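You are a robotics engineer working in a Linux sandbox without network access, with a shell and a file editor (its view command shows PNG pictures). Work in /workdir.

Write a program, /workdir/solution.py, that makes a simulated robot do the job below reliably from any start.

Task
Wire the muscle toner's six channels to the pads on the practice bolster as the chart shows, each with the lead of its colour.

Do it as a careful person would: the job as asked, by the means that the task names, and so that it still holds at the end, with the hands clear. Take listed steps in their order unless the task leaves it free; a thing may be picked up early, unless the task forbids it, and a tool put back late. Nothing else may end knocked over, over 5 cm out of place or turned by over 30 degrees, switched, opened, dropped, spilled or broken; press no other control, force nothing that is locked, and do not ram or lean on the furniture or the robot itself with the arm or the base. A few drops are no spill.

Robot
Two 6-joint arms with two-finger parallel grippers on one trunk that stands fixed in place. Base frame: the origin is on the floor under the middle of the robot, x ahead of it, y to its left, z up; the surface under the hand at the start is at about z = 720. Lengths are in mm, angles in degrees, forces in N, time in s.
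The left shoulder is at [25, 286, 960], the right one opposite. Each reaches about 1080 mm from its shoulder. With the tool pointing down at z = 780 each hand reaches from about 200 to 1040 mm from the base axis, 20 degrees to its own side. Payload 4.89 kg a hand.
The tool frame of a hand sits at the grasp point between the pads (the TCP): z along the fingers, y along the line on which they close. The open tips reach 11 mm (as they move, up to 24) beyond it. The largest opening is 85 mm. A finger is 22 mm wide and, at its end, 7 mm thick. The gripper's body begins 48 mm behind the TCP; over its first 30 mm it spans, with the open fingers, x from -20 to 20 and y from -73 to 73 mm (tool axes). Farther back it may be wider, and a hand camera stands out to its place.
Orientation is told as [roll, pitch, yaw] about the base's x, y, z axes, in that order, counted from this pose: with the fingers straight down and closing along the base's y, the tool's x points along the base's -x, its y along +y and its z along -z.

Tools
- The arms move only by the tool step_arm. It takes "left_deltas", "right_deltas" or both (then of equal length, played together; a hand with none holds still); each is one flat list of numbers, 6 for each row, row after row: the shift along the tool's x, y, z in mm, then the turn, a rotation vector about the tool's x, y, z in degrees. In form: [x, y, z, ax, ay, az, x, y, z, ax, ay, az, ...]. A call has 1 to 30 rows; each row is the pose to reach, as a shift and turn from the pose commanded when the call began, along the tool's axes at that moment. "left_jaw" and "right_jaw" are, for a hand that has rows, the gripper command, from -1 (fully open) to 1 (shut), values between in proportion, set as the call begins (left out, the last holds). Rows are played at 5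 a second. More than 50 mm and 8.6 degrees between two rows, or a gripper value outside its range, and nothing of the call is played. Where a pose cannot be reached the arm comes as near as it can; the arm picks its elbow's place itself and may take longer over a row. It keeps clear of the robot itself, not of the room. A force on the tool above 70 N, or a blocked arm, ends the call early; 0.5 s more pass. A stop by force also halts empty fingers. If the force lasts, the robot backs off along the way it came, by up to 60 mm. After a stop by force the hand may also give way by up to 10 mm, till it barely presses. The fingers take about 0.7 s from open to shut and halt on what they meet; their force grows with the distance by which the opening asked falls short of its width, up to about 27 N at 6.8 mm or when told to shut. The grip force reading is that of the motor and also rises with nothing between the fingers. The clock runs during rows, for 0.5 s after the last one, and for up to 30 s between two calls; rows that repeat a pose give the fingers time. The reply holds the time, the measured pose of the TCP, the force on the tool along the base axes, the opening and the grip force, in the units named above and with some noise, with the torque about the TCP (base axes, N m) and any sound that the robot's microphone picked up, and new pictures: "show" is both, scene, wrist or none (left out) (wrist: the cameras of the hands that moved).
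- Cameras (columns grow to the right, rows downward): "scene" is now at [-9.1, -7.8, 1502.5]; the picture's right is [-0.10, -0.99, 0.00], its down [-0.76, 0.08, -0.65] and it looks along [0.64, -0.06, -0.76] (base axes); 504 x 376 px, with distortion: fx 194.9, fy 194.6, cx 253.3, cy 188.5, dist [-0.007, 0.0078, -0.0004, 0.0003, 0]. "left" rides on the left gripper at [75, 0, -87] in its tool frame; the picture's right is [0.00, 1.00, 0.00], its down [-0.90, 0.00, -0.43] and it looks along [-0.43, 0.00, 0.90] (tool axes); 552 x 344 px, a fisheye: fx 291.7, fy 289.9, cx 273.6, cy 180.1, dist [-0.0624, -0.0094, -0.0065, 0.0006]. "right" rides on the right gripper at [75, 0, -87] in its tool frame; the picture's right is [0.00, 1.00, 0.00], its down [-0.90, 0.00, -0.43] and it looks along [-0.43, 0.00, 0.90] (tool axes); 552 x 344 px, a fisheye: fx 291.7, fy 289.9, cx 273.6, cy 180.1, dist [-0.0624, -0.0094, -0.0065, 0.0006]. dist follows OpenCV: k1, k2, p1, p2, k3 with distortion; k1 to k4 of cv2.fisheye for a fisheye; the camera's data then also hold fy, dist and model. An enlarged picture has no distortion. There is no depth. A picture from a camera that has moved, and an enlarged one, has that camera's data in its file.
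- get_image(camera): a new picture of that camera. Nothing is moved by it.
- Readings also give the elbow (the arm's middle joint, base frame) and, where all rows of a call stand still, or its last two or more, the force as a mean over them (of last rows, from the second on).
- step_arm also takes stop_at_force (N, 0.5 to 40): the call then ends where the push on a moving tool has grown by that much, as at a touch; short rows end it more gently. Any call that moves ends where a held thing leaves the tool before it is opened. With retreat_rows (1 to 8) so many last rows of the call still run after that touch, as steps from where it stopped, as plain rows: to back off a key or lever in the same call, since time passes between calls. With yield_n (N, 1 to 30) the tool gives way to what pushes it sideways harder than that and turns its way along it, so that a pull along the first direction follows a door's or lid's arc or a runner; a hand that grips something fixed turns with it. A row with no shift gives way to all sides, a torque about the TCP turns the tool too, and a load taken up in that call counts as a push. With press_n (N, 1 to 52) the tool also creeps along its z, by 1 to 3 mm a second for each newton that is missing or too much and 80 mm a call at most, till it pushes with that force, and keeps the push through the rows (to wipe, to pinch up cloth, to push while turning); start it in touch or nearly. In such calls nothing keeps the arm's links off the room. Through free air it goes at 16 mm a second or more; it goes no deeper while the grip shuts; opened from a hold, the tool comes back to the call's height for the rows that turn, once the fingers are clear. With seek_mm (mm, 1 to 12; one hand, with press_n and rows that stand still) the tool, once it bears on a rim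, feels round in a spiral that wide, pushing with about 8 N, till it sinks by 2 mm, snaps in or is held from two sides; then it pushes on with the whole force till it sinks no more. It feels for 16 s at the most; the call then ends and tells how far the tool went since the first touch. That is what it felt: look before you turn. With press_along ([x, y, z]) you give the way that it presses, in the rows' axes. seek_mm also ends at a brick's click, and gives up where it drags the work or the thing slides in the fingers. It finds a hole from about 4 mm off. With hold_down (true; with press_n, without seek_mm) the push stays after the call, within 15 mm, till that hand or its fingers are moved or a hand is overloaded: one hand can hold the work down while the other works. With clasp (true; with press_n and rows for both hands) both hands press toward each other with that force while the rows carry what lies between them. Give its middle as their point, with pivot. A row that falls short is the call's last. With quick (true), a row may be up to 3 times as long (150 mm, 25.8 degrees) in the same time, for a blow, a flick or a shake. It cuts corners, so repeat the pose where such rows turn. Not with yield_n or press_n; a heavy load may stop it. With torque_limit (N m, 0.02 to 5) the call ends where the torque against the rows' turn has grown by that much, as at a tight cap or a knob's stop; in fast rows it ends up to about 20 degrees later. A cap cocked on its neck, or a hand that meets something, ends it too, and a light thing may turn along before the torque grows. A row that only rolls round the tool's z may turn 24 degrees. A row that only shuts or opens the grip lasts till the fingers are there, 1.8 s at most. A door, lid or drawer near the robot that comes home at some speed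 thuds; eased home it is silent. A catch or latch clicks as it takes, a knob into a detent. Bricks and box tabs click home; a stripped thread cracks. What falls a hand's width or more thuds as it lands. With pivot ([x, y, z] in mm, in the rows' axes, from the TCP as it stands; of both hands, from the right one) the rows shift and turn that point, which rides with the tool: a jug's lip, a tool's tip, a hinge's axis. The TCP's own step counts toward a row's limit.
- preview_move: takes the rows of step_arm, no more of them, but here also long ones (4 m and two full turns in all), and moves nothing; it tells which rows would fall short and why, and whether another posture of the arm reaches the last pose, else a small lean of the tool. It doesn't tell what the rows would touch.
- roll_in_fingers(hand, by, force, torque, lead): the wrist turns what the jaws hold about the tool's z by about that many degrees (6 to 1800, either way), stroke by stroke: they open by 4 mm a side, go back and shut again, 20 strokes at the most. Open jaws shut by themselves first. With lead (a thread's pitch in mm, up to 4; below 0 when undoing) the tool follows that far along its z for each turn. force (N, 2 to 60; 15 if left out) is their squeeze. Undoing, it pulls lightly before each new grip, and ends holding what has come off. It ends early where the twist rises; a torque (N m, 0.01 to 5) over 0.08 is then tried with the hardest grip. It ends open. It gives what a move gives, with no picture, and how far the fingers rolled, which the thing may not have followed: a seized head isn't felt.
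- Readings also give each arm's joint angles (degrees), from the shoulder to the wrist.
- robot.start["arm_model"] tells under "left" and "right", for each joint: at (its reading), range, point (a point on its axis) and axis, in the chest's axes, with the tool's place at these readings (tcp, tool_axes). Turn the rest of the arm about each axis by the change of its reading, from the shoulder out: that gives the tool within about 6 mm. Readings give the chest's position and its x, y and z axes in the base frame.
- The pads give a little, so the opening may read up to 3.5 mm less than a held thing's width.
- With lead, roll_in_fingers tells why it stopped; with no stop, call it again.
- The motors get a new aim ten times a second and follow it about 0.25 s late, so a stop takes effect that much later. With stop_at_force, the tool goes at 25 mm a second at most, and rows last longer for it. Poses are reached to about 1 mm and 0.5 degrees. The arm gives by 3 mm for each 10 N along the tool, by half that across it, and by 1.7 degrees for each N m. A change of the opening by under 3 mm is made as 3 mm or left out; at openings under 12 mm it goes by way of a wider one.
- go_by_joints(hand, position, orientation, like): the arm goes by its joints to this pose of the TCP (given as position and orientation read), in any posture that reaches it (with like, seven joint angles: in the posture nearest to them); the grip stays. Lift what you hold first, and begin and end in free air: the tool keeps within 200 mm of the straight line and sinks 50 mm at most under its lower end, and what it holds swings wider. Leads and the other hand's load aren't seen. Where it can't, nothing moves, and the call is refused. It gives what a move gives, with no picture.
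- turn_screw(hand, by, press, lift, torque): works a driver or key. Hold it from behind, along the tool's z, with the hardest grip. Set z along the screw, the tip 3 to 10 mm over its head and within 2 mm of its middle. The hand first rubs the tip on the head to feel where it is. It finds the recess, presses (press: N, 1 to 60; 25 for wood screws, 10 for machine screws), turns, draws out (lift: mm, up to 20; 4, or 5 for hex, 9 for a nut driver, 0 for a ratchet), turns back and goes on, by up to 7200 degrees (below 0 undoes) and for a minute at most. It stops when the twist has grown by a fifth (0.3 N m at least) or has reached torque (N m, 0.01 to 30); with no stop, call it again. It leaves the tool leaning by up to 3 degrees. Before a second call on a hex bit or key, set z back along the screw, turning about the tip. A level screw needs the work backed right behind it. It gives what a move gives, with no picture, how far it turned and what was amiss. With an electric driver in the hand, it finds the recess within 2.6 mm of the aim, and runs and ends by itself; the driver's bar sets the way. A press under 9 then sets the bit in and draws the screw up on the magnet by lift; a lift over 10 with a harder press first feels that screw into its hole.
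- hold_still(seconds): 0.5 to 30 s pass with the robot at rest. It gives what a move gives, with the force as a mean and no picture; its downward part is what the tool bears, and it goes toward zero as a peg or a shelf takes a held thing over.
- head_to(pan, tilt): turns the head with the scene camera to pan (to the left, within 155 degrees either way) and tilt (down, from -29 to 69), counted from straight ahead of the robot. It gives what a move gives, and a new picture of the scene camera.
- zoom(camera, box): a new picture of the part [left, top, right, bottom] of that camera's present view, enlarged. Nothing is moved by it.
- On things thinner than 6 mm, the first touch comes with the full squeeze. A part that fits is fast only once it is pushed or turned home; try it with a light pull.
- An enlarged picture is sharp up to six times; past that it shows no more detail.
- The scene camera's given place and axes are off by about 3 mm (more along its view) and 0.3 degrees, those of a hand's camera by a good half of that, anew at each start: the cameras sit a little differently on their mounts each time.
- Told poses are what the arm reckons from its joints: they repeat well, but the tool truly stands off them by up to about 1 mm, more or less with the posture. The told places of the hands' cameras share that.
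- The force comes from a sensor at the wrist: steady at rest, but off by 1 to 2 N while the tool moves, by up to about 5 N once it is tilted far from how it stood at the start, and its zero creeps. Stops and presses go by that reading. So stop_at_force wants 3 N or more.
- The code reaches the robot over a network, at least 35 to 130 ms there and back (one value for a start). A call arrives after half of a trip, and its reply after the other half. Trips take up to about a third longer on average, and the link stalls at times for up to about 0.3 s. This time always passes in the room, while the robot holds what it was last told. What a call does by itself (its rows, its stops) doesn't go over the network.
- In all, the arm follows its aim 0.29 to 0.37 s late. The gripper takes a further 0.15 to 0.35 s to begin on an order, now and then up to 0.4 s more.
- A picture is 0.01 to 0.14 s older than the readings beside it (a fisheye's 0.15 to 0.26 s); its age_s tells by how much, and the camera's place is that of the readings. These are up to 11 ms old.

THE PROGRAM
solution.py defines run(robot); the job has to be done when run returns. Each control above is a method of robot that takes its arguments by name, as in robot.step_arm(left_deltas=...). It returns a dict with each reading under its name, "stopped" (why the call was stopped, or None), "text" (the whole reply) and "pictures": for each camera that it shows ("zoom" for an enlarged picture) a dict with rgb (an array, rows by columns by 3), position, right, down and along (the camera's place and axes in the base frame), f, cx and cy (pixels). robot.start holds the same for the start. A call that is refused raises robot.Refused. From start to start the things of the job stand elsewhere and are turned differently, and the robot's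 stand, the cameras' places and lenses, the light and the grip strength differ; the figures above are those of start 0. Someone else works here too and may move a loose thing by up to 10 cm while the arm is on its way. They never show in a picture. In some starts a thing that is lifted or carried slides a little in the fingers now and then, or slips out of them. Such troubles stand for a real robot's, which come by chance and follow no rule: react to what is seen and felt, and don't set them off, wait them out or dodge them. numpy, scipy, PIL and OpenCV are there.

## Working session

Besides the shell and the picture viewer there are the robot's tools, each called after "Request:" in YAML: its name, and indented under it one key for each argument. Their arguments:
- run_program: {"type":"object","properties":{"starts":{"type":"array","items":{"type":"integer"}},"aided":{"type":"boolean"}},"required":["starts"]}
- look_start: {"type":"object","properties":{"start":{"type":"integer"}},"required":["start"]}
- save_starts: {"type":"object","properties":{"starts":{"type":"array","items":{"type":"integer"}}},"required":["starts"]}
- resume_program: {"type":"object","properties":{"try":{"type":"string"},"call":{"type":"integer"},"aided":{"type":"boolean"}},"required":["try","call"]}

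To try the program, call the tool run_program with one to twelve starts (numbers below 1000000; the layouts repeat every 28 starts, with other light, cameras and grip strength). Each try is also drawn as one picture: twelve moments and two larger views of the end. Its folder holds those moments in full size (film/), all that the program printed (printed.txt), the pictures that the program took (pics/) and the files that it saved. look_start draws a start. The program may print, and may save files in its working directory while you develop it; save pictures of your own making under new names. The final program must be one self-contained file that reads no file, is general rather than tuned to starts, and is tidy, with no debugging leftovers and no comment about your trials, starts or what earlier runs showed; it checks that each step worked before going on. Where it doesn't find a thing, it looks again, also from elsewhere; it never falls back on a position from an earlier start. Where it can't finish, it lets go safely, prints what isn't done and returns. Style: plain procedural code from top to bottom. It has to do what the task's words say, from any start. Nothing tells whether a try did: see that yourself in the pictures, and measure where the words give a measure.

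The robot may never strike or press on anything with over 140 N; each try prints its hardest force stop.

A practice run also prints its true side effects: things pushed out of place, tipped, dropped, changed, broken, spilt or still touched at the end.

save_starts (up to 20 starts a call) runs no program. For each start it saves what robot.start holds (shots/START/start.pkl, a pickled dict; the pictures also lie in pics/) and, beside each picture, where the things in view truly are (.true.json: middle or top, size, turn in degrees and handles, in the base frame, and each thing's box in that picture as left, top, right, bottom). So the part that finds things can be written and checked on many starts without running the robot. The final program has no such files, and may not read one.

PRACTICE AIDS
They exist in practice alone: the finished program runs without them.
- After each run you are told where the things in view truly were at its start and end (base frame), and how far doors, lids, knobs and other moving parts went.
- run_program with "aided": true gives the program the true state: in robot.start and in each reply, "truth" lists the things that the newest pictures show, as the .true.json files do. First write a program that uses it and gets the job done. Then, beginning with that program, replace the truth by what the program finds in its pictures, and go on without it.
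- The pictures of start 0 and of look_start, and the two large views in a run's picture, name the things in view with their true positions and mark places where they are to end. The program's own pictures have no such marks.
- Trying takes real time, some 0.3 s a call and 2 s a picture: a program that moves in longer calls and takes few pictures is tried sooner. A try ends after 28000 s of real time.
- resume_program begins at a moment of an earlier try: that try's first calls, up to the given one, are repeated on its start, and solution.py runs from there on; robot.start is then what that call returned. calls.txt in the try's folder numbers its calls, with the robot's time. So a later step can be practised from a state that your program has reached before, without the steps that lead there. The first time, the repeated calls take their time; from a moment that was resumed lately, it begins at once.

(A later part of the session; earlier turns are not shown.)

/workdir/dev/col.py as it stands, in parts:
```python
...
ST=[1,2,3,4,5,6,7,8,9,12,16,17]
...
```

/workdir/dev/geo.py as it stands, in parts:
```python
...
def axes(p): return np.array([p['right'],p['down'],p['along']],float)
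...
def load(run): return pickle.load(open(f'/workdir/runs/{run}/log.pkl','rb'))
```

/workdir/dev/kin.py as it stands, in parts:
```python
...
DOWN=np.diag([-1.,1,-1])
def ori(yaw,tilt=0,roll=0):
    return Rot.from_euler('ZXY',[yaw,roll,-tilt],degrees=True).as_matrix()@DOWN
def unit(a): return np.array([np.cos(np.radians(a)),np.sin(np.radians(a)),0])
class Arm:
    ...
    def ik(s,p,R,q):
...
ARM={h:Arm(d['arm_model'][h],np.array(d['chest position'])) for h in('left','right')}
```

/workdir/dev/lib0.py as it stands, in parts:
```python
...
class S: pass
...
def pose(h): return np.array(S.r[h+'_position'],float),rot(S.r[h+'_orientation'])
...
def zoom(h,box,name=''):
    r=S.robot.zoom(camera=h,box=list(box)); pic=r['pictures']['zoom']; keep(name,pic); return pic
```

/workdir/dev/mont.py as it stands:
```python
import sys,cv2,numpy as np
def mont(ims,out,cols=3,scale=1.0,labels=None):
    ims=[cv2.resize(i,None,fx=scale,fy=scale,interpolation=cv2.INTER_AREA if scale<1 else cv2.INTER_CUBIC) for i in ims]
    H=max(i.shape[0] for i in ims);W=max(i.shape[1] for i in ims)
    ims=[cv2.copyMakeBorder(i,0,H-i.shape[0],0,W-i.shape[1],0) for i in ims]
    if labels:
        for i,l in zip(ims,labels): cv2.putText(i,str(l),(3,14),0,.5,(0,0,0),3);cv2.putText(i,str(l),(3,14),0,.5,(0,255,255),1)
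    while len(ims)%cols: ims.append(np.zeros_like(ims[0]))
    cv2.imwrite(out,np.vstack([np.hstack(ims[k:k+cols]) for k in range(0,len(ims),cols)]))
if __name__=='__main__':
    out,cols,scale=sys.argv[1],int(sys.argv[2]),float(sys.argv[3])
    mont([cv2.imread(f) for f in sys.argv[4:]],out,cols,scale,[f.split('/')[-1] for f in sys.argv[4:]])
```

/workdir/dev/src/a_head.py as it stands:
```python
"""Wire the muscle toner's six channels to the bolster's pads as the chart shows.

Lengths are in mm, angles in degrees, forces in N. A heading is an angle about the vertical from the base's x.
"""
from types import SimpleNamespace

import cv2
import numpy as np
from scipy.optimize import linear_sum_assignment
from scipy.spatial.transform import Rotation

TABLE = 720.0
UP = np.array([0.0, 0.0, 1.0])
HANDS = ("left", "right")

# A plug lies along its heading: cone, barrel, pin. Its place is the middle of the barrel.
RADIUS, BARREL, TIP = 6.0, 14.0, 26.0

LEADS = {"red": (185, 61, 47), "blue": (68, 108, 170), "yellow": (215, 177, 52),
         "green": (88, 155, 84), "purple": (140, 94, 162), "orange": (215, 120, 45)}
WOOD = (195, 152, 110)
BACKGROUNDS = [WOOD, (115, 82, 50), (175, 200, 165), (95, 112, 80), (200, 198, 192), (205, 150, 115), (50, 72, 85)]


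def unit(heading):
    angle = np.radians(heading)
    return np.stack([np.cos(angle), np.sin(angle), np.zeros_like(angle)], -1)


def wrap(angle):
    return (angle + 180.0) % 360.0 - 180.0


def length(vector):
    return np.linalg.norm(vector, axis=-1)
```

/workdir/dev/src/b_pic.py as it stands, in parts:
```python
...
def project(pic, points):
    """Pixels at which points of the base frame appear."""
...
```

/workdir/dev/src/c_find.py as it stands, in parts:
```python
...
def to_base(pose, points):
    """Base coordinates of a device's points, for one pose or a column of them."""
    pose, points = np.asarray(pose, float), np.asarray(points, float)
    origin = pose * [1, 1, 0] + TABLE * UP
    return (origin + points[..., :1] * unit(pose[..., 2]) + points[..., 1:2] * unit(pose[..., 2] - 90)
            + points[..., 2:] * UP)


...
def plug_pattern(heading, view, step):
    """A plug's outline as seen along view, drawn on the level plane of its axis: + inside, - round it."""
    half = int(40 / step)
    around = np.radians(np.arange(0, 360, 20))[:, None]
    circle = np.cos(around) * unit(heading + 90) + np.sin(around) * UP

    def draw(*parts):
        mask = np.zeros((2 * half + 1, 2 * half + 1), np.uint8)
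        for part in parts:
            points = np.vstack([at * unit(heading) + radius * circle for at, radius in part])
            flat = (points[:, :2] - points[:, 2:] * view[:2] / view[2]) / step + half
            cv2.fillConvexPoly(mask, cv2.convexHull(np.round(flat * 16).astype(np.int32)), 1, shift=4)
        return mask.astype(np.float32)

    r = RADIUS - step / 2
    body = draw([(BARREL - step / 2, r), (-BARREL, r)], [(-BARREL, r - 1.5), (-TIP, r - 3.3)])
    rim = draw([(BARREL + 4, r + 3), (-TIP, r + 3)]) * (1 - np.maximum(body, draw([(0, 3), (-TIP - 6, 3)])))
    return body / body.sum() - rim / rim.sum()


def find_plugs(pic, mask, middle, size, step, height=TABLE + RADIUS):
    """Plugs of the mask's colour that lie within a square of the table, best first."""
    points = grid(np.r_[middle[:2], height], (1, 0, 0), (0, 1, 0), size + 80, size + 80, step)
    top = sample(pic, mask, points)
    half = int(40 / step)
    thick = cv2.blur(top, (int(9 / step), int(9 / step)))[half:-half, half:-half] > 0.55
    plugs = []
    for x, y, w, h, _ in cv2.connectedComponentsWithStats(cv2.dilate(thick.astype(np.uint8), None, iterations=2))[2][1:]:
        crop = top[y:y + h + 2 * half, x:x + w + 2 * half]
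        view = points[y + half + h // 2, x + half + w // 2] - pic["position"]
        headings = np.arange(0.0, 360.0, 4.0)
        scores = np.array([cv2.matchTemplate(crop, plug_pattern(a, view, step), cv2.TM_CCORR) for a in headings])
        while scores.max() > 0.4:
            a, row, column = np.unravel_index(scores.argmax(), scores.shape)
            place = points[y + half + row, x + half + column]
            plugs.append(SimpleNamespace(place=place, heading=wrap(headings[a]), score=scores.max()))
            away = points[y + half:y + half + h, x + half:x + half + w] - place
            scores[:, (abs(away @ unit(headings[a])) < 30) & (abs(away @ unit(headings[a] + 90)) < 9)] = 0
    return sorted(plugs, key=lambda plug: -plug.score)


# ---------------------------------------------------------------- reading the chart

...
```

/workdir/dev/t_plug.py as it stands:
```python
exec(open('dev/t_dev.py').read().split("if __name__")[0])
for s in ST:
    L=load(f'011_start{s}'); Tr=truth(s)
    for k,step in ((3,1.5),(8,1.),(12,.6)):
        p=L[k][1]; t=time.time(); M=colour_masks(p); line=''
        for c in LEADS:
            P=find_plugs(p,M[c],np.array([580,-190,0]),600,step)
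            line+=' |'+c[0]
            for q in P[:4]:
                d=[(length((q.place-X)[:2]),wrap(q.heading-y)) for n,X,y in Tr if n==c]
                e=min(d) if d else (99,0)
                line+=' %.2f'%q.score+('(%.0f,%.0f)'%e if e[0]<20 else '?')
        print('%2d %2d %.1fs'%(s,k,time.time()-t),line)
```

Request:
resume_program:
  try: "runs/005_start0"
  call: 22

```text
start 0: the program ran to its end; ended at 70 s after 41 calls; force stops 0; side effects: bolster is still touched; toner red lead a is still touched; picture: runs/012_start0/film.png
truly, at the start (base frame, mm): red toner lead middle [550.0, -215.0, 724.0]; red toner plug middle [521.0, -15.0, 726.0], turned 12.0 degrees; red toner plug middle [512.0, -80.0, 726.0], turned 12.0 degrees; blue toner lead middle [615.0, -268.0, 723.0]; blue toner plug middle [473.0, -125.0, 726.0], turned 58.0 degrees; blue toner plug middle [512.0, -175.0, 726.0], turned 58.0 degrees; yellow toner lead middle [786.0, -203.0, 723.0]; yellow toner plug middle [643.0, -56.0, 726.0], turned 48.0 degrees; yellow toner plug middle [679.0, -118.0, 726.0], turned 44.0 degrees; green toner lead middle [546.0, -281.0, 723.0]; green toner plug middle [406.0, -143.0, 726.0], turned 45.0 degrees; green toner plug middle [431.0, -193.0, 726.0], turned 45.0 degrees; purple toner lead middle [727.0, -190.0, 723.0]; purple toner plug middle [579.0, -56.0, 726.0], turned 49.0 degrees; purple toner plug middle [609.0, -109.0, 726.0], turned 50.0 degrees; orange toner lead middle [720.0, -325.0, 722.0]
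truly, at the end (base frame, mm): red toner lead middle [557.0, -38.0, 732.0]; red toner plug middle [647.0, 38.0, 776.0], turned -132.0 degrees; red toner plug middle [379.0, -95.0, 726.0], turned 82.0 degrees; blue toner lead middle [612.0, -253.0, 723.0]; blue toner plug middle [462.0, -123.0, 726.0], turned 67.0 degrees; blue toner plug middle [500.0, -172.0, 726.0], turned 70.0 degrees; yellow toner lead middle [786.0, -203.0, 723.0]; yellow toner plug middle [643.0, -57.0, 726.0], turned 48.0 degrees; yellow toner plug middle [678.0, -118.0, 726.0], turned 44.0 degrees; green toner lead middle [547.0, -276.0, 722.0]; green toner plug middle [402.0, -140.0, 726.0], turned 52.0 degrees; green toner plug middle [431.0, -193.0, 726.0], turned 45.0 degrees; purple toner lead middle [727.0, -190.0, 723.0]; purple toner plug middle [578.0, -55.0, 726.0], turned 49.0 degrees; purple toner plug middle [609.0, -109.0, 726.0], turned 50.0 degrees; orange toner lead middle [718.0, -315.0, 722.0]
.2] [0.0, 0.0, 0.0] F [0.0, -0.3, -0.1] w 85.0 j [-12.3, 7.7, 0.0, 103.1, 110.7, 90.0, -12.2] None
move right [593.7 103.6 794.4] -> [593.6 103.6 794.6] [-0.1, 0.0, -48.8] F [0.2, 0.6, -0.3] w 12.2 j [34.1, 46.5, 0.0, 76.8, 123.2, 90.0, 82.9] None
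[13, 13] 0 cmd 13.0 s -31.87 z 794.6 F -0.5 Fz 0.2 0.0 12.2 []
[2, 2] 0 cmd 15.0 s -29.47 z 794.3 F -0.3 Fz 0.1 0.0 12.2 []
[2, 2] 0 cmd 17.0 s -27.97 z 794.1 F -0.0 Fz 0.1 0.0 11.9 []
[2, 2] 0 cmd 19.0 s -25.78 z 794.3 F -0.4 Fz 0.0 0.0 11.9 []
[2, 2] 0 cmd 21.0 s -24.42 z 794.4 F -0.4 Fz -0.2 0.0 11.9 []
[2, 2] 0 cmd 23.0 s -21.81 z 794.8 F -0.9 Fz -0.1 0.0 11.9 []
[2, 2] 0 cmd 25.0 s -20.95 z 795.0 F -3.5 Fz 0.3 0.2 11.9 []
[2, 2] 0 cmd 27.0 s -20.35 z 795.0 F -5.9 Fz 0.0 0.3 11.9 []
[2, 2] 0 cmd 29.0 s -17.95 z 795.1 F -6.8 Fz 2.3 0.3 11.9 []
[2, 2] 0 cmd 31.0 s -16.55 z 795.3 F -8.8 Fz 2.3 0.4 11.9 []
[2, 2] 0 cmd 33.0 s -16.16 z 795.3 F -11.2 Fz 2.3 0.5 11.9 []
[2, 2] 0 cmd 35.0 s -15.60 z 795.5 F -15.0 Fz 2.7 0.7 11.9 []
[2, 2] 0 cmd 37.0 s -13.96 z 795.2 F -15.6 Fz 2.4 0.7 11.9 []
[2, 2] 0 cmd 39.0 s -10.79 z 795.2 F -13.7 Fz 2.3 0.7 11.9 []
[2, 2] 0 cmd 41.0 s -9.50 z 795.2 F -12.7 Fz 0.9 0.7 11.9 []
[-5, -5] 0 cmd 36.0 s -9.48 z 795.1 F -3.3 Fz 0.3 0.2 11.9 []
[0, 0] 3 cmd 36.0 s -9.46 z 794.9 F -4.0 Fz 6.4 -0.1 11.9 []
[0, 0] 3 cmd 36.0 s -9.46 z 794.7 F -4.5 Fz 12.5 -0.3 11.9 []
[2, 2] 0 cmd 38.0 s -9.31 z 794.4 F -7.3 Fz 12.8 -0.1 11.9 []
[2, 2] 0 cmd 40.0 s -9.13 z 793.4 F -11.8 Fz 12.6 0.2 11.9 []
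[2, 2] 0 cmd 42.0 s -9.12 z 793.1 F -16.7 Fz 11.1 0.4 11.9 []
[2, 2] 0 cmd 44.0 s -9.05 z 793.0 F -19.7 Fz 10.9 0.6 11.9 []
[2, 2] 0 cmd 46.0 s -8.86 z 793.0 F -24.7 Fz 11.8 0.9 11.9 []
[-5, -5] -6 cmd 41.0 s -7.64 z 792.9 F -9.8 Fz -0.8 0.7 11.9 []
[-3, -3] 0 cmd 38.0 s -7.58 z 792.9 F -2.6 Fz -4.1 0.3 11.9 []
[10, 10, 10] 0 cmd 48.0 s -0.69 z 793.3 F -10.0 Fz -0.7 0.4 11.9 []
[-4, -4] 0 cmd 44.0 s -0.70 z 793.4 F 0.9 Fz -0.5 0.2 11.9 []
[-3, -3] 0 cmd 41.0 s -0.71 z 793.4 F 6.9 Fz -0.7 -0.2 11.9 []
[15, 15, 15] 0 cmd 56.0 s 7.78 z 793.3 F -9.9 Fz -1.1 0.5 12.2 []
[-4, -4] 0 cmd 52.0 s 7.74 z 793.3 F -0.3 Fz -0.6 0.2 12.2 []
[-3, -3] 0 cmd 49.0 s 7.80 z 793.3 F 6.2 Fz -0.7 -0.2 12.2 []
[20, 20, 20] 0 cmd 69.0 s 19.73 z 793.2 F -11.0 Fz -0.6 0.6 12.2 []
[-4, -4] 0 cmd 65.0 s 19.72 z 793.2 F -1.8 Fz -1.9 0.4 12.2 []
[-3, -3] 0 cmd 62.0 s 19.68 z 793.2 F 4.1 Fz -2.8 0.1 12.2 []
[30, 30, 30] 0 cmd 92.0 s 42.61 z 793.3 F -10.9 Fz -1.9 0.4 13.6 []
[-4, -4] 0 cmd 88.0 s 42.63 z 793.2 F -2.9 Fz -1.9 0.1 13.6 []
```

```bash
cd /workdir; tail -3 runs/012_start0/printed.txt; ls runs/012_start0/pics/*.png | tail -4; python dev/mont.py v/a.png 3 0.9 $(ls runs/012_start0/pics/*zoom.png | tail -3)
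```

```text
[-3, -3] 0 cmd 62.0 s 19.68 z 793.2 F 4.1 Fz -2.8 0.1 12.2 []
[30, 30, 30] 0 cmd 92.0 s 42.61 z 793.3 F -10.9 Fz -1.9 0.4 13.6 []
[-4, -4] 0 cmd 88.0 s 42.63 z 793.2 F -2.9 Fz -1.9 0.1 13.6 []
runs/012_start0/pics/027_zoom.png
runs/012_start0/pics/032_zoom.png
runs/012_start0/pics/049_zoom.png
runs/012_start0/pics/076_zoom.png
```

View /workdir/v/a.png

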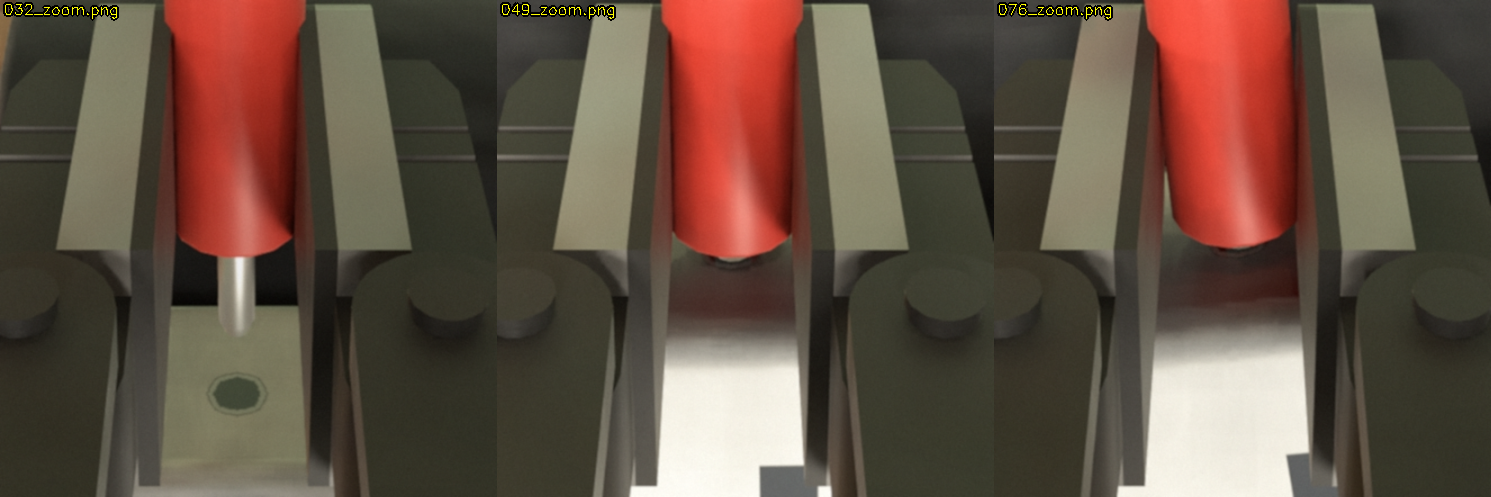

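```bash
cd /workdir; cat > dev/t_reach.py <<'E'
exec(open('dev/t_dev.py').read().split("if __name__")[0])
import pickle
from kin import ARM,DOWN,ori
D=pickle.load(open('dev/devs.pkl','rb'))
A=ARM['right']
def lean(dirn,ang,yaw): return Rotation.from_rotvec(np.cross(-UP,unit(dirn))*np.radians(ang)).as_matrix()@ori(yaw)
for s in ST:
    t=D[s][0]; line='%2d %s'%(s,t.round(0))
    for su in ((20,125),(70,120),(120,120),(70,80)):
        P=to_base(t,(su[0],su[1],92)); d=np.degrees(np.arctan2(P[1]+420,P[0]-60))
        best=(0,)
        for ang in (40,50,60,70,80):
          for dd in (-20,0,20):
            R=lean(d+dd,ang,d+dd); q=A.ik(P-R[:,2]*22,R,[40,60,40,60,90,0])
            if q is not None and q[2]>best[0]: best=(round(q[2]),ang,dd)
        line+='  %s r=%d %s'%(su,length(P[:2]-[60,-420]),best)
    print(line)
A=ARM['left']
for s in ST:
    t=D[s][0]; line='%2d'%s
    for i in (0,1,2,3):
      for tl in (8,12):
        for h,back in ((0,14),(85,45)):
          P=to_base(t,(-back,43*(i-2.5),35+h))
          for roll in range(0,50,5):
            R=ori(t[2],tl,roll); q=A.ik(P-R[:,2]*21,R,[-10,60,50,140,90,-60])
            if q is not None and q[2]>22: break
          line+=' %2d'%roll
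      line+=' |'
    print(line)
E
python dev/t_reach.py
```

```text
 1 [931. 314. -41.]  (20, 125) r=1019 (52, 60, 0)  (70, 120) r=1034 (46, 60, 0)  (120, 120) r=1047 (41, 60, 0)  (70, 80) r=1073 (29, 60, 0)
 2 [962. 412. -47.]  (20, 125) r=1103 (0,)  (70, 120) r=1110 (0,)  (120, 120) r=1115 (0,)  (70, 80) r=1150 (0,)
 3 [946. 239. -46.]  (20, 125) r=983 (62, 60, 0)  (70, 120) r=997 (58, 60, 0)  (120, 120) r=1008 (55, 60, 0)  (70, 80) r=1036 (46, 60, 0)
 4 [979. 349. -45.]  (20, 125) r=1076 (28, 60, 0)  (70, 120) r=1088 (20, 60, 0)  (120, 120) r=1097 (9, 60, 0)  (70, 80) r=1127 (0,)
 5 [946. 372. -51.]  (20, 125) r=1062 (35, 60, 0)  (70, 120) r=1066 (33, 60, 0)  (120, 120) r=1068 (32, 60, 0)  (70, 80) r=1106 (0,)
 6 [971. 354. -49.]  (20, 125) r=1070 (31, 60, 0)  (70, 120) r=1079 (26, 60, 0)  (120, 120) r=1084 (23, 60, 0)  (70, 80) r=1118 (0,)
 7 [980. 409. -47.]  (20, 125) r=1113 (0,)  (70, 120) r=1121 (0,)  (120, 120) r=1126 (0,)  (70, 80) r=1161 (0,)
 8 [944. 304. -44.]  (20, 125) r=1021 (51, 60, 0)  (70, 120) r=1035 (46, 60, 0)  (120, 120) r=1045 (42, 60, 0)  (70, 80) r=1074 (29, 60, 0)
 9 [973. 339. -46.]  (20, 125) r=1064 (34, 60, 0)  (70, 120) r=1075 (29, 60, 0)  (120, 120) r=1083 (24, 60, 0)  (70, 80) r=1114 (0,)
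12 [969. 350. -46.]  (20, 125) r=1068 (32, 60, 0)  (70, 120) r=1079 (26, 60, 0)  (120, 120) r=1088 (20, 60, 0)  (70, 80) r=1119 (0,)
16 [967. 421. -44.]  (20, 125) r=1113 (0,)  (70, 120) r=1123 (0,)  (120, 120) r=1131 (0,)  (70, 80) r=1163 (0,)
17 [958. 273. -46.]  (20, 125) r=1012 (54, 60, 0)  (70, 120) r=1025 (50, 60, 0)  (120, 120) r=1036 (46, 60, 0)  (70, 80) r=1064 (34, 60, 0)
 1  0  0  0  0 |  0  0  0  0 |  0  0  0  0 |  0  0  0  0 |
 2 15 10 10 10 |  5  0  0  0 |  0  0  0  0 |  0  0  0  0 |
 3 10  5  5  0 |  0  0  0  0 |  0  0  0  0 |  0  0  0  0 |
 4 20 15 15 10 | 10  5  5  0 |  0  0  0  0 |  0  0  0  0 |
 5 10 10 10  5 |  0  0  0  0 |  0  0  0  0 |  0  0  0  0 |
 6 15 15 15 10 |  5  5  5  0 |  0  0  0  0 |  0  0  0  0 |
 7 20 15 15 15 | 10  5  5  5 |  0  0  0  0 |  0  0  0  0 |
 8  5  0  0  0 |  0  0  0  0 |  0  0  0  0 |  0  0  0  0 |
 9 15 15 15 10 |  5  5  5  0 |  0  0  0  0 |  0  0  0  0 |
12 15 10 10 10 |  5  0  0  0 |  0  0  0  0 |  0  0  0  0 |
16 15 10 10 10 |  5  0  0  0 |  0  0  0  0 |  0  0  0  0 |
17 15 10 10  5 |  5  0  0  0 |  0  0  0  0 |  0  0  0  0 |
```

```bash
cd /workdir; grep -n "" runs/012_start0/calls.txt | sed -n 22,45p | tr '\n' ';'; cat > dev/e9.py <<'E'
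def run(robot):
    S.robot=robot; S.r=robot.start; h='right'
    a=unit(-48.6); u=unit(-138.6); H=np.array([725.6,160.3,774.9])+u*138; S.cmd=0
    def st(rows,**k):
        S.r=robot.step_arm(right_deltas=[float(v) for r in rows for v in r],pivot=[0,0,19],**k)
        r=S.r;p,R=pose('right'); f=np.array(r['right_wrist_force'])
        ex=[l for l in r['text'].split('\n') if not l.startswith(('left','right','chest','head','time'))]
        print(rows[-1],len(rows),'s %.2f z %.1f F %.1f Fu %.1f Fz %.1f'%((p+R[:,2]*19-H)@a,p[2],f@a,f@u,f[2]),r['right_orientation'][:2],r['right_gripper_width'],ex)
    st([[0,0,0,0,0,0]]*2)
    st([[0,0,5,0,0,0]]*2)
    for k in range(6):
        st([[-1.5,0,0,0,0,0]]*2)
        st([[0,0,0,r,0,0] for r in (5,10,5,0,-5,-10,-5,0,0)])
        if 'snap' in S.r['text']: break
    zoom(h,[230,200,320,290])
E
cat dev/lib0.py dev/e9.py > solution.py
```

```text
22:22 24.4 s zoom;23:23 25.6 s step_arm;24:24 27.8 s step_arm;25:25 28.9 s step_arm;26:26 29.0 s zoom;27:27 30.2 s step_arm;28:28 31.3 s step_arm;29:29 32.5 s step_arm;30:30 33.6 s step_arm;31:31 34.8 s step_arm;32:32 35.9 s step_arm;33:33 37.1 s step_arm;34:34 38.2 s step_arm;35:35 39.4 s step_arm;36:36 40.5 s step_arm;37:37 41.7 s step_arm;38:38 42.8 s step_arm;39:39 44.0 s step_arm;40:40 45.2 s step_arm;41:41 45.3 s zoom;42:42 46.4 s step_arm;43:43 47.6 s step_arm;44:44 48.7 s step_arm;45:45 49.9 s step_arm;
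```

Request:
resume_program:
  try: "runs/012_start0"
  call: 36

```text
start 0: the program ran to its end; ended at 65 s after 15 calls; force stops 0; side effects: toner red lead a is still touched; picture: runs/013_start0/film.png
truly, at the start (base frame, mm): red toner lead middle [550.0, -215.0, 724.0]; red toner plug middle [521.0, -15.0, 726.0], turned 12.0 degrees; red toner plug middle [512.0, -80.0, 726.0], turned 12.0 degrees; blue toner lead middle [615.0, -268.0, 723.0]; blue toner plug middle [473.0, -125.0, 726.0], turned 58.0 degrees; blue toner plug middle [512.0, -175.0, 726.0], turned 58.0 degrees; yellow toner lead middle [786.0, -203.0, 723.0]; yellow toner plug middle [643.0, -56.0, 726.0], turned 48.0 degrees; yellow toner plug middle [679.0, -118.0, 726.0], turned 44.0 degrees; green toner lead middle [546.0, -281.0, 723.0]; green toner plug middle [406.0, -143.0, 726.0], turned 45.0 degrees; green toner plug middle [431.0, -193.0, 726.0], turned 45.0 degrees; purple toner lead middle [727.0, -190.0, 723.0]; purple toner plug middle [579.0, -56.0, 726.0], turned 49.0 degrees; purple toner plug middle [609.0, -109.0, 726.0], turned 50.0 degrees; orange toner lead middle [720.0, -325.0, 722.0]
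truly, at the end (base frame, mm): red toner lead middle [552.0, -28.0, 732.0]; red toner plug middle [617.0, 77.0, 775.0], turned -138.0 degrees; red toner plug middle [379.0, -96.0, 726.0], turned 82.0 degrees; blue toner lead middle [612.0, -253.0, 723.0]; blue toner plug middle [462.0, -123.0, 726.0], turned 67.0 degrees; blue toner plug middle [500.0, -172.0, 726.0], turned 70.0 degrees; yellow toner lead middle [786.0, -203.0, 723.0]; yellow toner plug middle [643.0, -57.0, 726.0], turned 48.0 degrees; yellow toner plug middle [678.0, -118.0, 726.0], turned 44.0 degrees; green toner lead middle [547.0, -276.0, 722.0]; green toner plug middle [402.0, -140.0, 726.0], turned 52.0 degrees; green toner plug middle [431.0, -193.0, 726.0], turned 45.0 degrees; purple toner lead middle [727.0, -190.0, 723.0]; purple toner plug middle [578.0, -55.0, 726.0], turned 49.0 degrees; purple toner plug middle [609.0, -109.0, 726.0], turned 50.0 degrees; orange toner lead middle [718.0, -315.0, 722.0]
[0, 0, 0, 0, 0, 0] 2 s -16.10 z 795.3 F -12.0 Fu -0.7 Fz 2.7 [-0.1, 0.5] 11.9 []
[0, 0, 5, 0, 0, 0] 2 s -15.76 z 794.6 F -11.6 Fu 1.2 Fz 9.7 [0.0, 0.3] 11.9 []
[-1.5, 0, 0, 0, 0, 0] 2 s -15.61 z 794.2 F -15.3 Fu 1.3 Fz 9.8 [0.0, 0.5] 11.9 []
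[0, 0, 0, 0, 0, 0] 9 s -14.68 z 793.1 F -11.9 Fu -0.9 Fz 5.9 [0.0, 0.3] 11.9 []
[-1.5, 0, 0, 0, 0, 0] 2 s -14.68 z 793.1 F -15.3 Fu 0.7 Fz 6.5 [-0.1, 0.3] 11.9 []
[0, 0, 0, 0, 0, 0] 9 s -13.40 z 793.0 F -12.6 Fu 1.6 Fz 7.0 [-0.2, 0.5] 11.9 []
[-1.5, 0, 0, 0, 0, 0] 2 s -13.33 z 793.0 F -15.0 Fu 0.4 Fz 7.2 [-0.2, 0.5] 11.9 []
[0, 0, 0, 0, 0, 0] 9 s -12.40 z 793.0 F -13.1 Fu 0.3 Fz 6.1 [0.0, 0.5] 11.9 []
[-1.5, 0, 0, 0, 0, 0] 2 s -12.37 z 793.0 F -16.5 Fu 2.8 Fz 7.3 [-0.1, 0.6] 11.9 []
[0, 0, 0, 0, 0, 0] 9 s -10.62 z 793.0 F -12.2 Fu 2.7 Fz 7.1 [0.0, 0.5] 11.9 []
[-1.5, 0, 0, 0, 0, 0] 2 s -10.62 z 793.0 F -15.9 Fu 2.8 Fz 6.7 [-0.1, 0.5] 11.9 []
[0, 0, 0, 0, 0, 0] 9 s -9.49 z 793.1 F -13.0 Fu 1.9 Fz 7.1 [0.1, 0.6] 11.9 []
[-1.5, 0, 0, 0, 0, 0] 2 s -9.49 z 793.1 F -16.2 Fu 3.1 Fz 7.0 [0.0, 0.6] 11.9 []
[0, 0, 0, 0, 0, 0] 9 s -7.84 z 793.2 F -12.0 Fu 3.7 Fz 7.3 [-0.2, 0.6] 11.9 []
```

```bash
cd /workdir; cat > dev/src/d_arm.py <<'E'
# ---------------------------------------------------------------- moving the arms
# A stance is a position of the TCP with the tool's axes (the columns of a matrix), both in the base frame.

def call(tool, **arguments):
    reply = getattr(job.robot, tool)(**arguments)
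    if "left_position" in reply:
        job.now = reply
    return reply


def stance_of(hand):
    turn = Rotation.from_euler("xyz", job.now[hand + "_orientation"], degrees=True)
    return np.array(job.now[hand + "_position"], float), turn.as_matrix() @ DOWN


def force_on(hand):
    return np.array(job.now[hand + "_wrist_force"], float)


def opening(hand):
    return job.now[hand + "_gripper_width"]


def tool_axes(heading, tilt=0.0, roll=0.0):
    """Axes of a hand that holds a plug of this heading, leaning back by tilt and rolled about the plug."""
    return Rotation.from_euler("ZXY", [heading, roll, -tilt], degrees=True).as_matrix() @ DOWN


def leaning(lean, heading):
    return Rotation.from_rotvec(lean, degrees=True).as_matrix() @ tool_axes(heading)


def lean_and_heading(axes):
    side = np.cross(-UP, axes[:, 2])
    lean = side / max(length(side), 1e-9) * np.degrees(np.arctan2(length(side), -axes[2, 2]))
    upright = Rotation.from_rotvec(-lean, degrees=True).as_matrix() @ axes
    return np.r_[lean, heading_of(-upright[:, 0])]


def arm_model(hand):
    start = job.robot.start
    model, chest, turn = start["arm_model"][hand], np.array(start["chest position"]), np.array(start["chest axes"])
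    at, limits, point, axis = (np.array(model[key], float)[JOINTS] for key in ("at", "range", "point", "axis"))
    return SimpleNamespace(at=at, limits=limits, point=point @ turn + chest, axis=axis @ turn / length(axis)[:, None],
                           tcp=np.array(model["tcp"]) @ turn + chest, axes=(np.array(model["tool_axes"]) @ turn).T)


def solve_arm(hand, position, axes):
    """Joint angles for a stance, or None where it is out of reach."""
    arm = job.arms[hand]
    angles = arm.at.copy()
    for _ in range(40):
        turns = Rotation.from_rotvec(arm.axis * (angles - arm.at)[:, None], degrees=True).as_matrix()
        turn, shift, points, hinges = np.eye(3), np.zeros(3), [], []
        for point, axis, own in zip(arm.point, arm.axis, turns):
            points.append(turn @ point + shift)
            hinges.append(turn @ axis)
            shift, turn = shift + turn @ (point - own @ point), turn @ own
        tcp, tool = turn @ arm.tcp + shift, turn @ arm.axes
        error = np.r_[position - tcp, 200 * np.cross(tool[:, 2], axes[:, 2])]
        if length(error) < 0.5:
            angles[5] = wrap(angles[5] + Rotation.from_matrix(axes @ tool.T).as_rotvec(degrees=True) @ hinges[5])
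            return angles
        slope = np.hstack([np.cross(hinges, tcp - np.array(points)), 200 * np.array(hinges)])[:5]
        change = np.degrees(np.linalg.solve(slope @ slope.T + 100 * np.eye(5), slope @ error))
        angles[:5] = np.clip(angles[:5] + change * min(1, 20 / abs(change).max()), *arm.limits[:5].T)
    return None


def reaches(hand, position, axes, bend=22):
    """Whether the arm gets to a stance with its elbow still bent and its last joint off its stops."""
    angles = solve_arm(hand, position, axes)
    return angles is not None and angles[2] > bend and abs(angles[5]) < job.arms[hand].limits[5, 1] - 2


def course(hand, position, axes):
    """Start and end (position, lean, heading) of a straight move, turning the way that the last joint allows."""
    here, now = stance_of(hand)
    start, end = np.r_[here, lean_and_heading(now)], np.r_[position, lean_and_heading(axes)]
    end[6] = start[6] + wrap(end[6] - start[6])
    angles = solve_arm(hand, position, axes)
    if angles is not None:
        needed = (angles[5] - job.now[hand + "_joint angles"][6]) * np.sign(job.arms[hand].axis[5, 2])
        end[6] += 360 * np.round((needed - (end[6] - start[6])) / 360)
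    return start, end


def jaw_order(width):
    return 1 - 2 * width / 85


def move(goals, step=45.0, rest=1, jaws=None, **options):
    """Take hands (a dict of stances) straight to their goals together; False if a force stopped them."""
    courses = {hand: course(hand, *goal) for hand, goal in goals.items()}
    count = int(np.ceil(max(max(length((b - a)[:3]) / step, length((b - a)[3:]) / 8, 1) for a, b in courses.values())))
    shares = np.arange(1, count + 1) / count
    orders = {hand + "_jaw": jaw_order(width) for hand, width in (jaws or {}).items()}
    for part in np.array_split(shares, (count - 1) // 21 + 1):
        for hand, (start, end) in courses.items():
            here, now = stance_of(hand)
            ways = start + (end - start) * np.r_[part, [1.0] * rest * int(part[-1] == 1)][:, None]
            turns = Rotation.from_matrix([now.T @ leaning(way[3:6], way[6]) for way in ways]).as_rotvec(degrees=True)
            orders[hand + "_deltas"] = np.hstack([(ways[:, :3] - here) @ now, turns]).ravel().tolist()
        call("step_arm", **orders, **options)
        if job.now["stopped"]:
            break
    for hand, goal in goals.items():  #D
        note("move", hand, goal[0], "off", stance_of(hand)[0] - goal[0], job.now[hand + "_orientation"], "F", force_on(hand), "w", opening(hand), "j7", job.now[hand + "_joint angles"][6], extra())  #D
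    return not job.now["stopped"]


def travel(goals, **options):
    """Move through free air, and make sure that the hands got there."""
    free = move(goals, **options)
    if not free or any(length(stance_of(hand)[0] - goal[0]) > 15 for hand, goal in goals.items()):
        raise Trouble("a hand was held up on its way")


def shift(hand, by, rows=1, rest=1, **options):
    """Shift the pose that a hand was last told, and with it any push that it exerts; False if a force stopped it."""
    row = np.r_[np.asarray(by, float) @ stance_of(hand)[1], 0, 0, 0]
    shares = np.r_[np.arange(1, rows + 1) / rows, [1.0] * rest]
    call("step_arm", **{hand + "_deltas": (shares[:, None] * row).ravel().tolist()}, **options)
    note("shift", hand, by, "at", stance_of(hand)[0], "F", force_on(hand), "w", opening(hand), extra())  #D
    return not job.now["stopped"]


def set_jaws(hand, width):
    shift(hand, np.zeros(3), rest=3, **{hand + "_jaw": jaw_order(width)})


def picture(camera):
    return call("get_image", camera=camera)["pictures"][camera]


def enlarged(camera, view, points):
    """An enlarged picture of the part of a camera's present view that holds these points."""
    pixels = project(view, np.asarray(points, float))
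    size = np.array(view["rgb"].shape[1::-1], float)
    shape = size / size[0] if camera == "scene" else np.ones(2)
    half = np.minimum((np.ptp(pixels, axis=0) / shape).max() * shape, size) / 2
    middle = np.clip((pixels.min(0) + pixels.max(0)) / 2, half, size - half)
    return call("zoom", camera=camera, box=np.r_[middle - half, middle + half].tolist())["pictures"]["zoom"]


def box_round(middle, half):
    return middle + half * np.array([[1, 0, 0], [-1, 0, 0], [0, 1, 0], [0, -1, 0]])


E
python - <<'E'
s=open('/workdir/dev/src/a_head.py').read()
s=s.replace('''HANDS = ("left", "right")
''','''DOWN = np.diag([-1.0, 1.0, -1.0])
HANDS = ("left", "right")
JOINTS = [0, 1, 3, 4, 5, 6]
''')
s=s.replace('''def unit(heading):''','''job = SimpleNamespace()


class Trouble(Exception):
    """A step has not worked."""


def note(*parts):  #D
    print("%.0f" % job.now.get("time", 0), *[np.round(np.asarray(p, float), 2 if np.ndim(p) == 0 else 1).tolist() if not isinstance(p, (str, dict, type(None))) else p for p in parts])  #D
def extra():  #D
    return " | ".join(l[:150] for l in job.now["text"].split("\\n") if not l.startswith(("left_", "right_", "chest", "head", "time")))  #D
def unit(heading):''')
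s=s.replace('''def wrap(angle):''','''def heading_of(vector):
    return np.degrees(np.arctan2(vector[1], vector[0]))


def wrap(angle):''')
s=s.replace("(50, 72, 85)]\n\n\njob","(50, 72, 85)]\n\njob")
open('/workdir/dev/src/a_head.py','w').write(s)
s=open('/workdir/dev/src/c_find.py').read()
s=s.replace('''    return body / body.sum() - rim / rim.sum()
''','''    ahead = draw([(BARREL + 2, r), (TIP, r)]) * (1 - draw([(0, r), (BARREL + 2, r)]))
    return body / body.sum() - rim / rim.sum() - 0.4 * ahead / ahead.sum()
''')
old=s[s.index("    plugs = []\n"):s.index("# ---------------------------------------------------------------- reading")]
new='''    found = []
    for x, y, w, h, _ in cv2.connectedComponentsWithStats(cv2.dilate(thick.astype(np.uint8), None, iterations=2))[2][1:]:
        crop = top[y:y + h + 2 * half, x:x + w + 2 * half]
        view = points[y + half + h // 2, x + half + w // 2] - pic["position"]
        headings = np.arange(-180.0, 180.0, 4.0)
        scores = np.array([cv2.matchTemplate(crop, plug_pattern(a, view, step), cv2.TM_CCORR) for a in headings])
        best = scores.max(0)
        for row, column in np.argwhere((best == cv2.dilate(best, np.ones((7, 7)))) & (best > 0.4)):
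            found.append(SimpleNamespace(place=points[y + half + row, x + half + column], score=best[row, column],
                                         heading=headings[scores[:, row, column].argmax()]))
    plugs = []
    for plug in sorted(found, key=lambda plug: -plug.score):
        if all(abs((plug.place - other.place) @ unit(other.heading)) > 30
               or abs((plug.place - other.place) @ unit(other.heading + 90)) > 9 for other in plugs):
            plugs.append(plug)
    return plugs


'''
s=s.replace(old,new)
open('/workdir/dev/src/c_find.py','w').write(s)
E
sed -i 's/((3,1.5),(8,1.),(12,.6))/((4,1.2),(11,.6))/' dev/t_plug.py; python dev/t_plug.py
```

```text
 1  4 1.4s  |r 0.87(8,2) 0.86(8,-1) |b 0.69(9,-2) 0.67(9,-2) |y 0.85(7,0) 0.84(8,-1) |g 0.81(8,0) 0.80(10,0) |p 0.87(9,-1) 0.83(9,-2) 0.44? 0.42? |o 0.82? 0.74? 0.47? 0.43?
 1 11 1.8s  |r 0.92(4,-1) 0.89(4,2) |b 0.81(4,-2) 0.79(5,2) |y 0.76(4,-1) 0.54(5,0) |g |p 0.91(3,-1) 0.90(4,2) |o 0.69?
 2  4 1.8s  |r 0.87(10,-3) 0.86(9,0) 0.44? 0.42? |b 0.77(10,179) 0.70(7,178) |y 0.87(10,-1) 0.87(9,-1) |g 0.83(10,-1) 0.83(10,-1) |p 0.87(9,1) 0.84(10,0) 0.42? |o 0.84? 0.83? 0.40?
 2 11 2.7s  |r 0.86(3,0) 0.71(12,-3) 0.43? 0.41? |b 0.81(3,178) 0.72(2,179) |y 0.53(2,3) 0.50(3,3) |g 0.84(2,-1) |p 0.90(3,0) 0.85(3,-3) 0.47? 0.46? |o
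 3  4 1.5s  |r 0.86(5,0) 0.85(5,2) |b |y 0.85(6,2) 0.83(6,2) |g 0.84(6,-1) 0.83(5,-1) |p 0.90(5,1) 0.89(4,1) 0.40? |o 0.87? 0.87?
 3 11 1.4s  |r |b |y |g 0.82(1,-1) |p 0.90(1,1) 0.89(1,1) |o
 4  4 1.4s  |r 0.88(5,0) 0.87(3,0) 0.40? |b 0.79(2,1) 0.78(2,1) |y 0.85(4,3) 0.83(4,2) 0.40? |g 0.84(5,-2) 0.82(5,-2) |p 0.88(5,1) 0.88(5,-2) 0.43? 0.41? |o 0.90? 0.86? 0.47?
 4 11 2.3s  |r 0.92(4,0) 0.92(2,0) |b 0.79(3,1) 0.76(0,1) |y 0.65(7,2) 0.63(8,3) |g 0.88(4,2) |p 0.86(9,-2) 0.85(7,1) 0.43? 0.42? |o 0.49?
 5  4 2.1s  |r 0.87(7,1) 0.86(7,1) |b 0.77(7,1) 0.77(7,2) |y 0.87(7,179) 0.82(8,-179) 0.54? 0.45? |g 0.84(6,-2) 0.84(5,2) |p 0.87(7,0) 0.86(6,-2) |o 0.87? 0.86? 0.42?
 5 11 2.3s  |r 0.91(3,1) 0.89(3,1) |b 0.77(2,-2) 0.74(3,-3) |y 0.51(4,-179) 0.51(6,-177) 0.45? |g 0.81(2,-2) 0.80(2,2) |p 0.90(2,-2) 0.88(2,0) |o 0.92?
 6  4 1.7s  |r 0.84(7,-1) 0.84(7,3) |b 0.75(8,1) 0.74(9,1) |y 0.76(8,-1) 0.75(9,-1) |g 0.82(7,-1) 0.82(6,-1) 0.46? 0.44? |p 0.87(9,-2) 0.86(7,2) |o 0.73? 0.72? 0.42?
 6 11 3.3s  |r 0.91(1,-1) 0.65(2,3) |b 0.78(2,5) |y 0.45(7,11) 0.41(3,-5) |g 0.79(3,3) 0.76(2,-1) 0.48? 0.44? |p 0.88(1,-2) 0.78(2,2) |o 0.75?
 7  4 1.7s  |r 0.85(13,-1) 0.85(13,-1) |b 0.77(15,-2) 0.76(15,2) |y 0.87(12,-1) 0.63(13,5) |g 0.84(14,0) 0.84(13,0) |p 0.86(13,1) 0.63? 0.59(13,0) |o 0.84? 0.70? 0.51?
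 7 11 2.8s  |r |b 0.80(3,-2) 0.78(3,-2) |y 0.57(3,-1) 0.54(5,9) |g 0.84(2,0) |p 0.87(1,1) 0.59? 0.59(2,8) 0.40? |o 0.62?
 8  4 2.1s  |r 0.87(8,0) 0.85(7,-1) 0.41? |b 0.82(9,1) 0.80(9,1) |y 0.83(6,0) 0.72(3,0) 0.45? |g 0.85(6,-1) 0.84(7,0) |p 0.86(9,-1) 0.74(8,5) 0.41? 0.41? |o 0.86? 0.84?
 8 11 2.3s  |r 0.91(2,0) 0.90(3,-1) |b 0.81(3,-3) |y 0.41(3,-4) |g 0.84(2,-1) 0.83(3,0) |p 0.89(3,-1) 0.80(1,5) |o 0.90?
 9  4 1.5s  |r 0.87(3,-2) 0.85(3,-2) 0.46? |b 0.80(5,-2) 0.78(5,-3) |y 0.88(2,-1) 0.86(4,-1) |g 0.84(4,1) 0.83(3,1) 0.46? 0.43? |p 0.86(2,-3) 0.86(3,1) 0.41? 0.41? |o 0.87? 0.85? 0.47? 0.42?
 9 11 2.8s  |r 0.89(2,-2) 0.60(19,-2) |b 0.76(3,1) 0.61(3,2) |y 0.52(6,7) 0.51(5,7) |g 0.81(5,1) 0.81(4,1) 0.60? 0.46? |p 0.90(2,-3) 0.90(1,-3) |o 0.90? 0.85? 0.42?
12  4 1.6s  |r 0.86(8,-1) 0.84(7,0) |b 0.80(9,2) 0.76(9,0) |y 0.66(8,0) 0.64(7,0) |g 0.81(7,1) 0.73(3,0) |p 0.89(7,1) 0.86(7,1) 0.41? 0.41? |o 0.64? 0.55? 0.50? 0.48?
12 11 2.4s  |r 0.91(3,0) 0.77(2,-1) |b 0.74(3,0) 0.64(4,-2) |y 0.40(4,-4) |g 0.78(2,0) 0.73(5,-3) |p 0.91(2,1) 0.89(3,1) |o 0.79? 0.77? 0.41?
16  4 1.8s  |r 0.88(8,1) 0.70(7,5) |b 0.72(7,-3) 0.70(6,-2) |y 0.74(6,-2) 0.74(5,1) |g 0.89(7,0) 0.84(8,-3) |p 0.89(6,0) 0.87(7,1) 0.41? |o 0.71? 0.71?
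16 11 2.3s  |r 0.87(2,-3) |b 0.74(1,1) 0.72(1,-2) |y 0.51(4,9) 0.51(2,-2) |g 0.84(1,0) 0.80(2,-3) |p 0.92(1,0) 0.90(2,-3) 0.42? |o
17  4 1.3s  |r 0.86(8,1) 0.84(8,1) |b 0.71(12,4) 0.69(11,1) |y 0.65(8,0) 0.62(8,-1) |g 0.85(9,-1) 0.82(10,3) |p 0.87(7,2) 0.86(8,-1) 0.41? |o 0.72? 0.67?
17 11 1.4s  |r 0.90(3,1) |b |y |g 0.81(3,3) 0.80(4,3) |p 0.91(3,-1) 0.64(2,-178) 0.41? |o 0.87?
```

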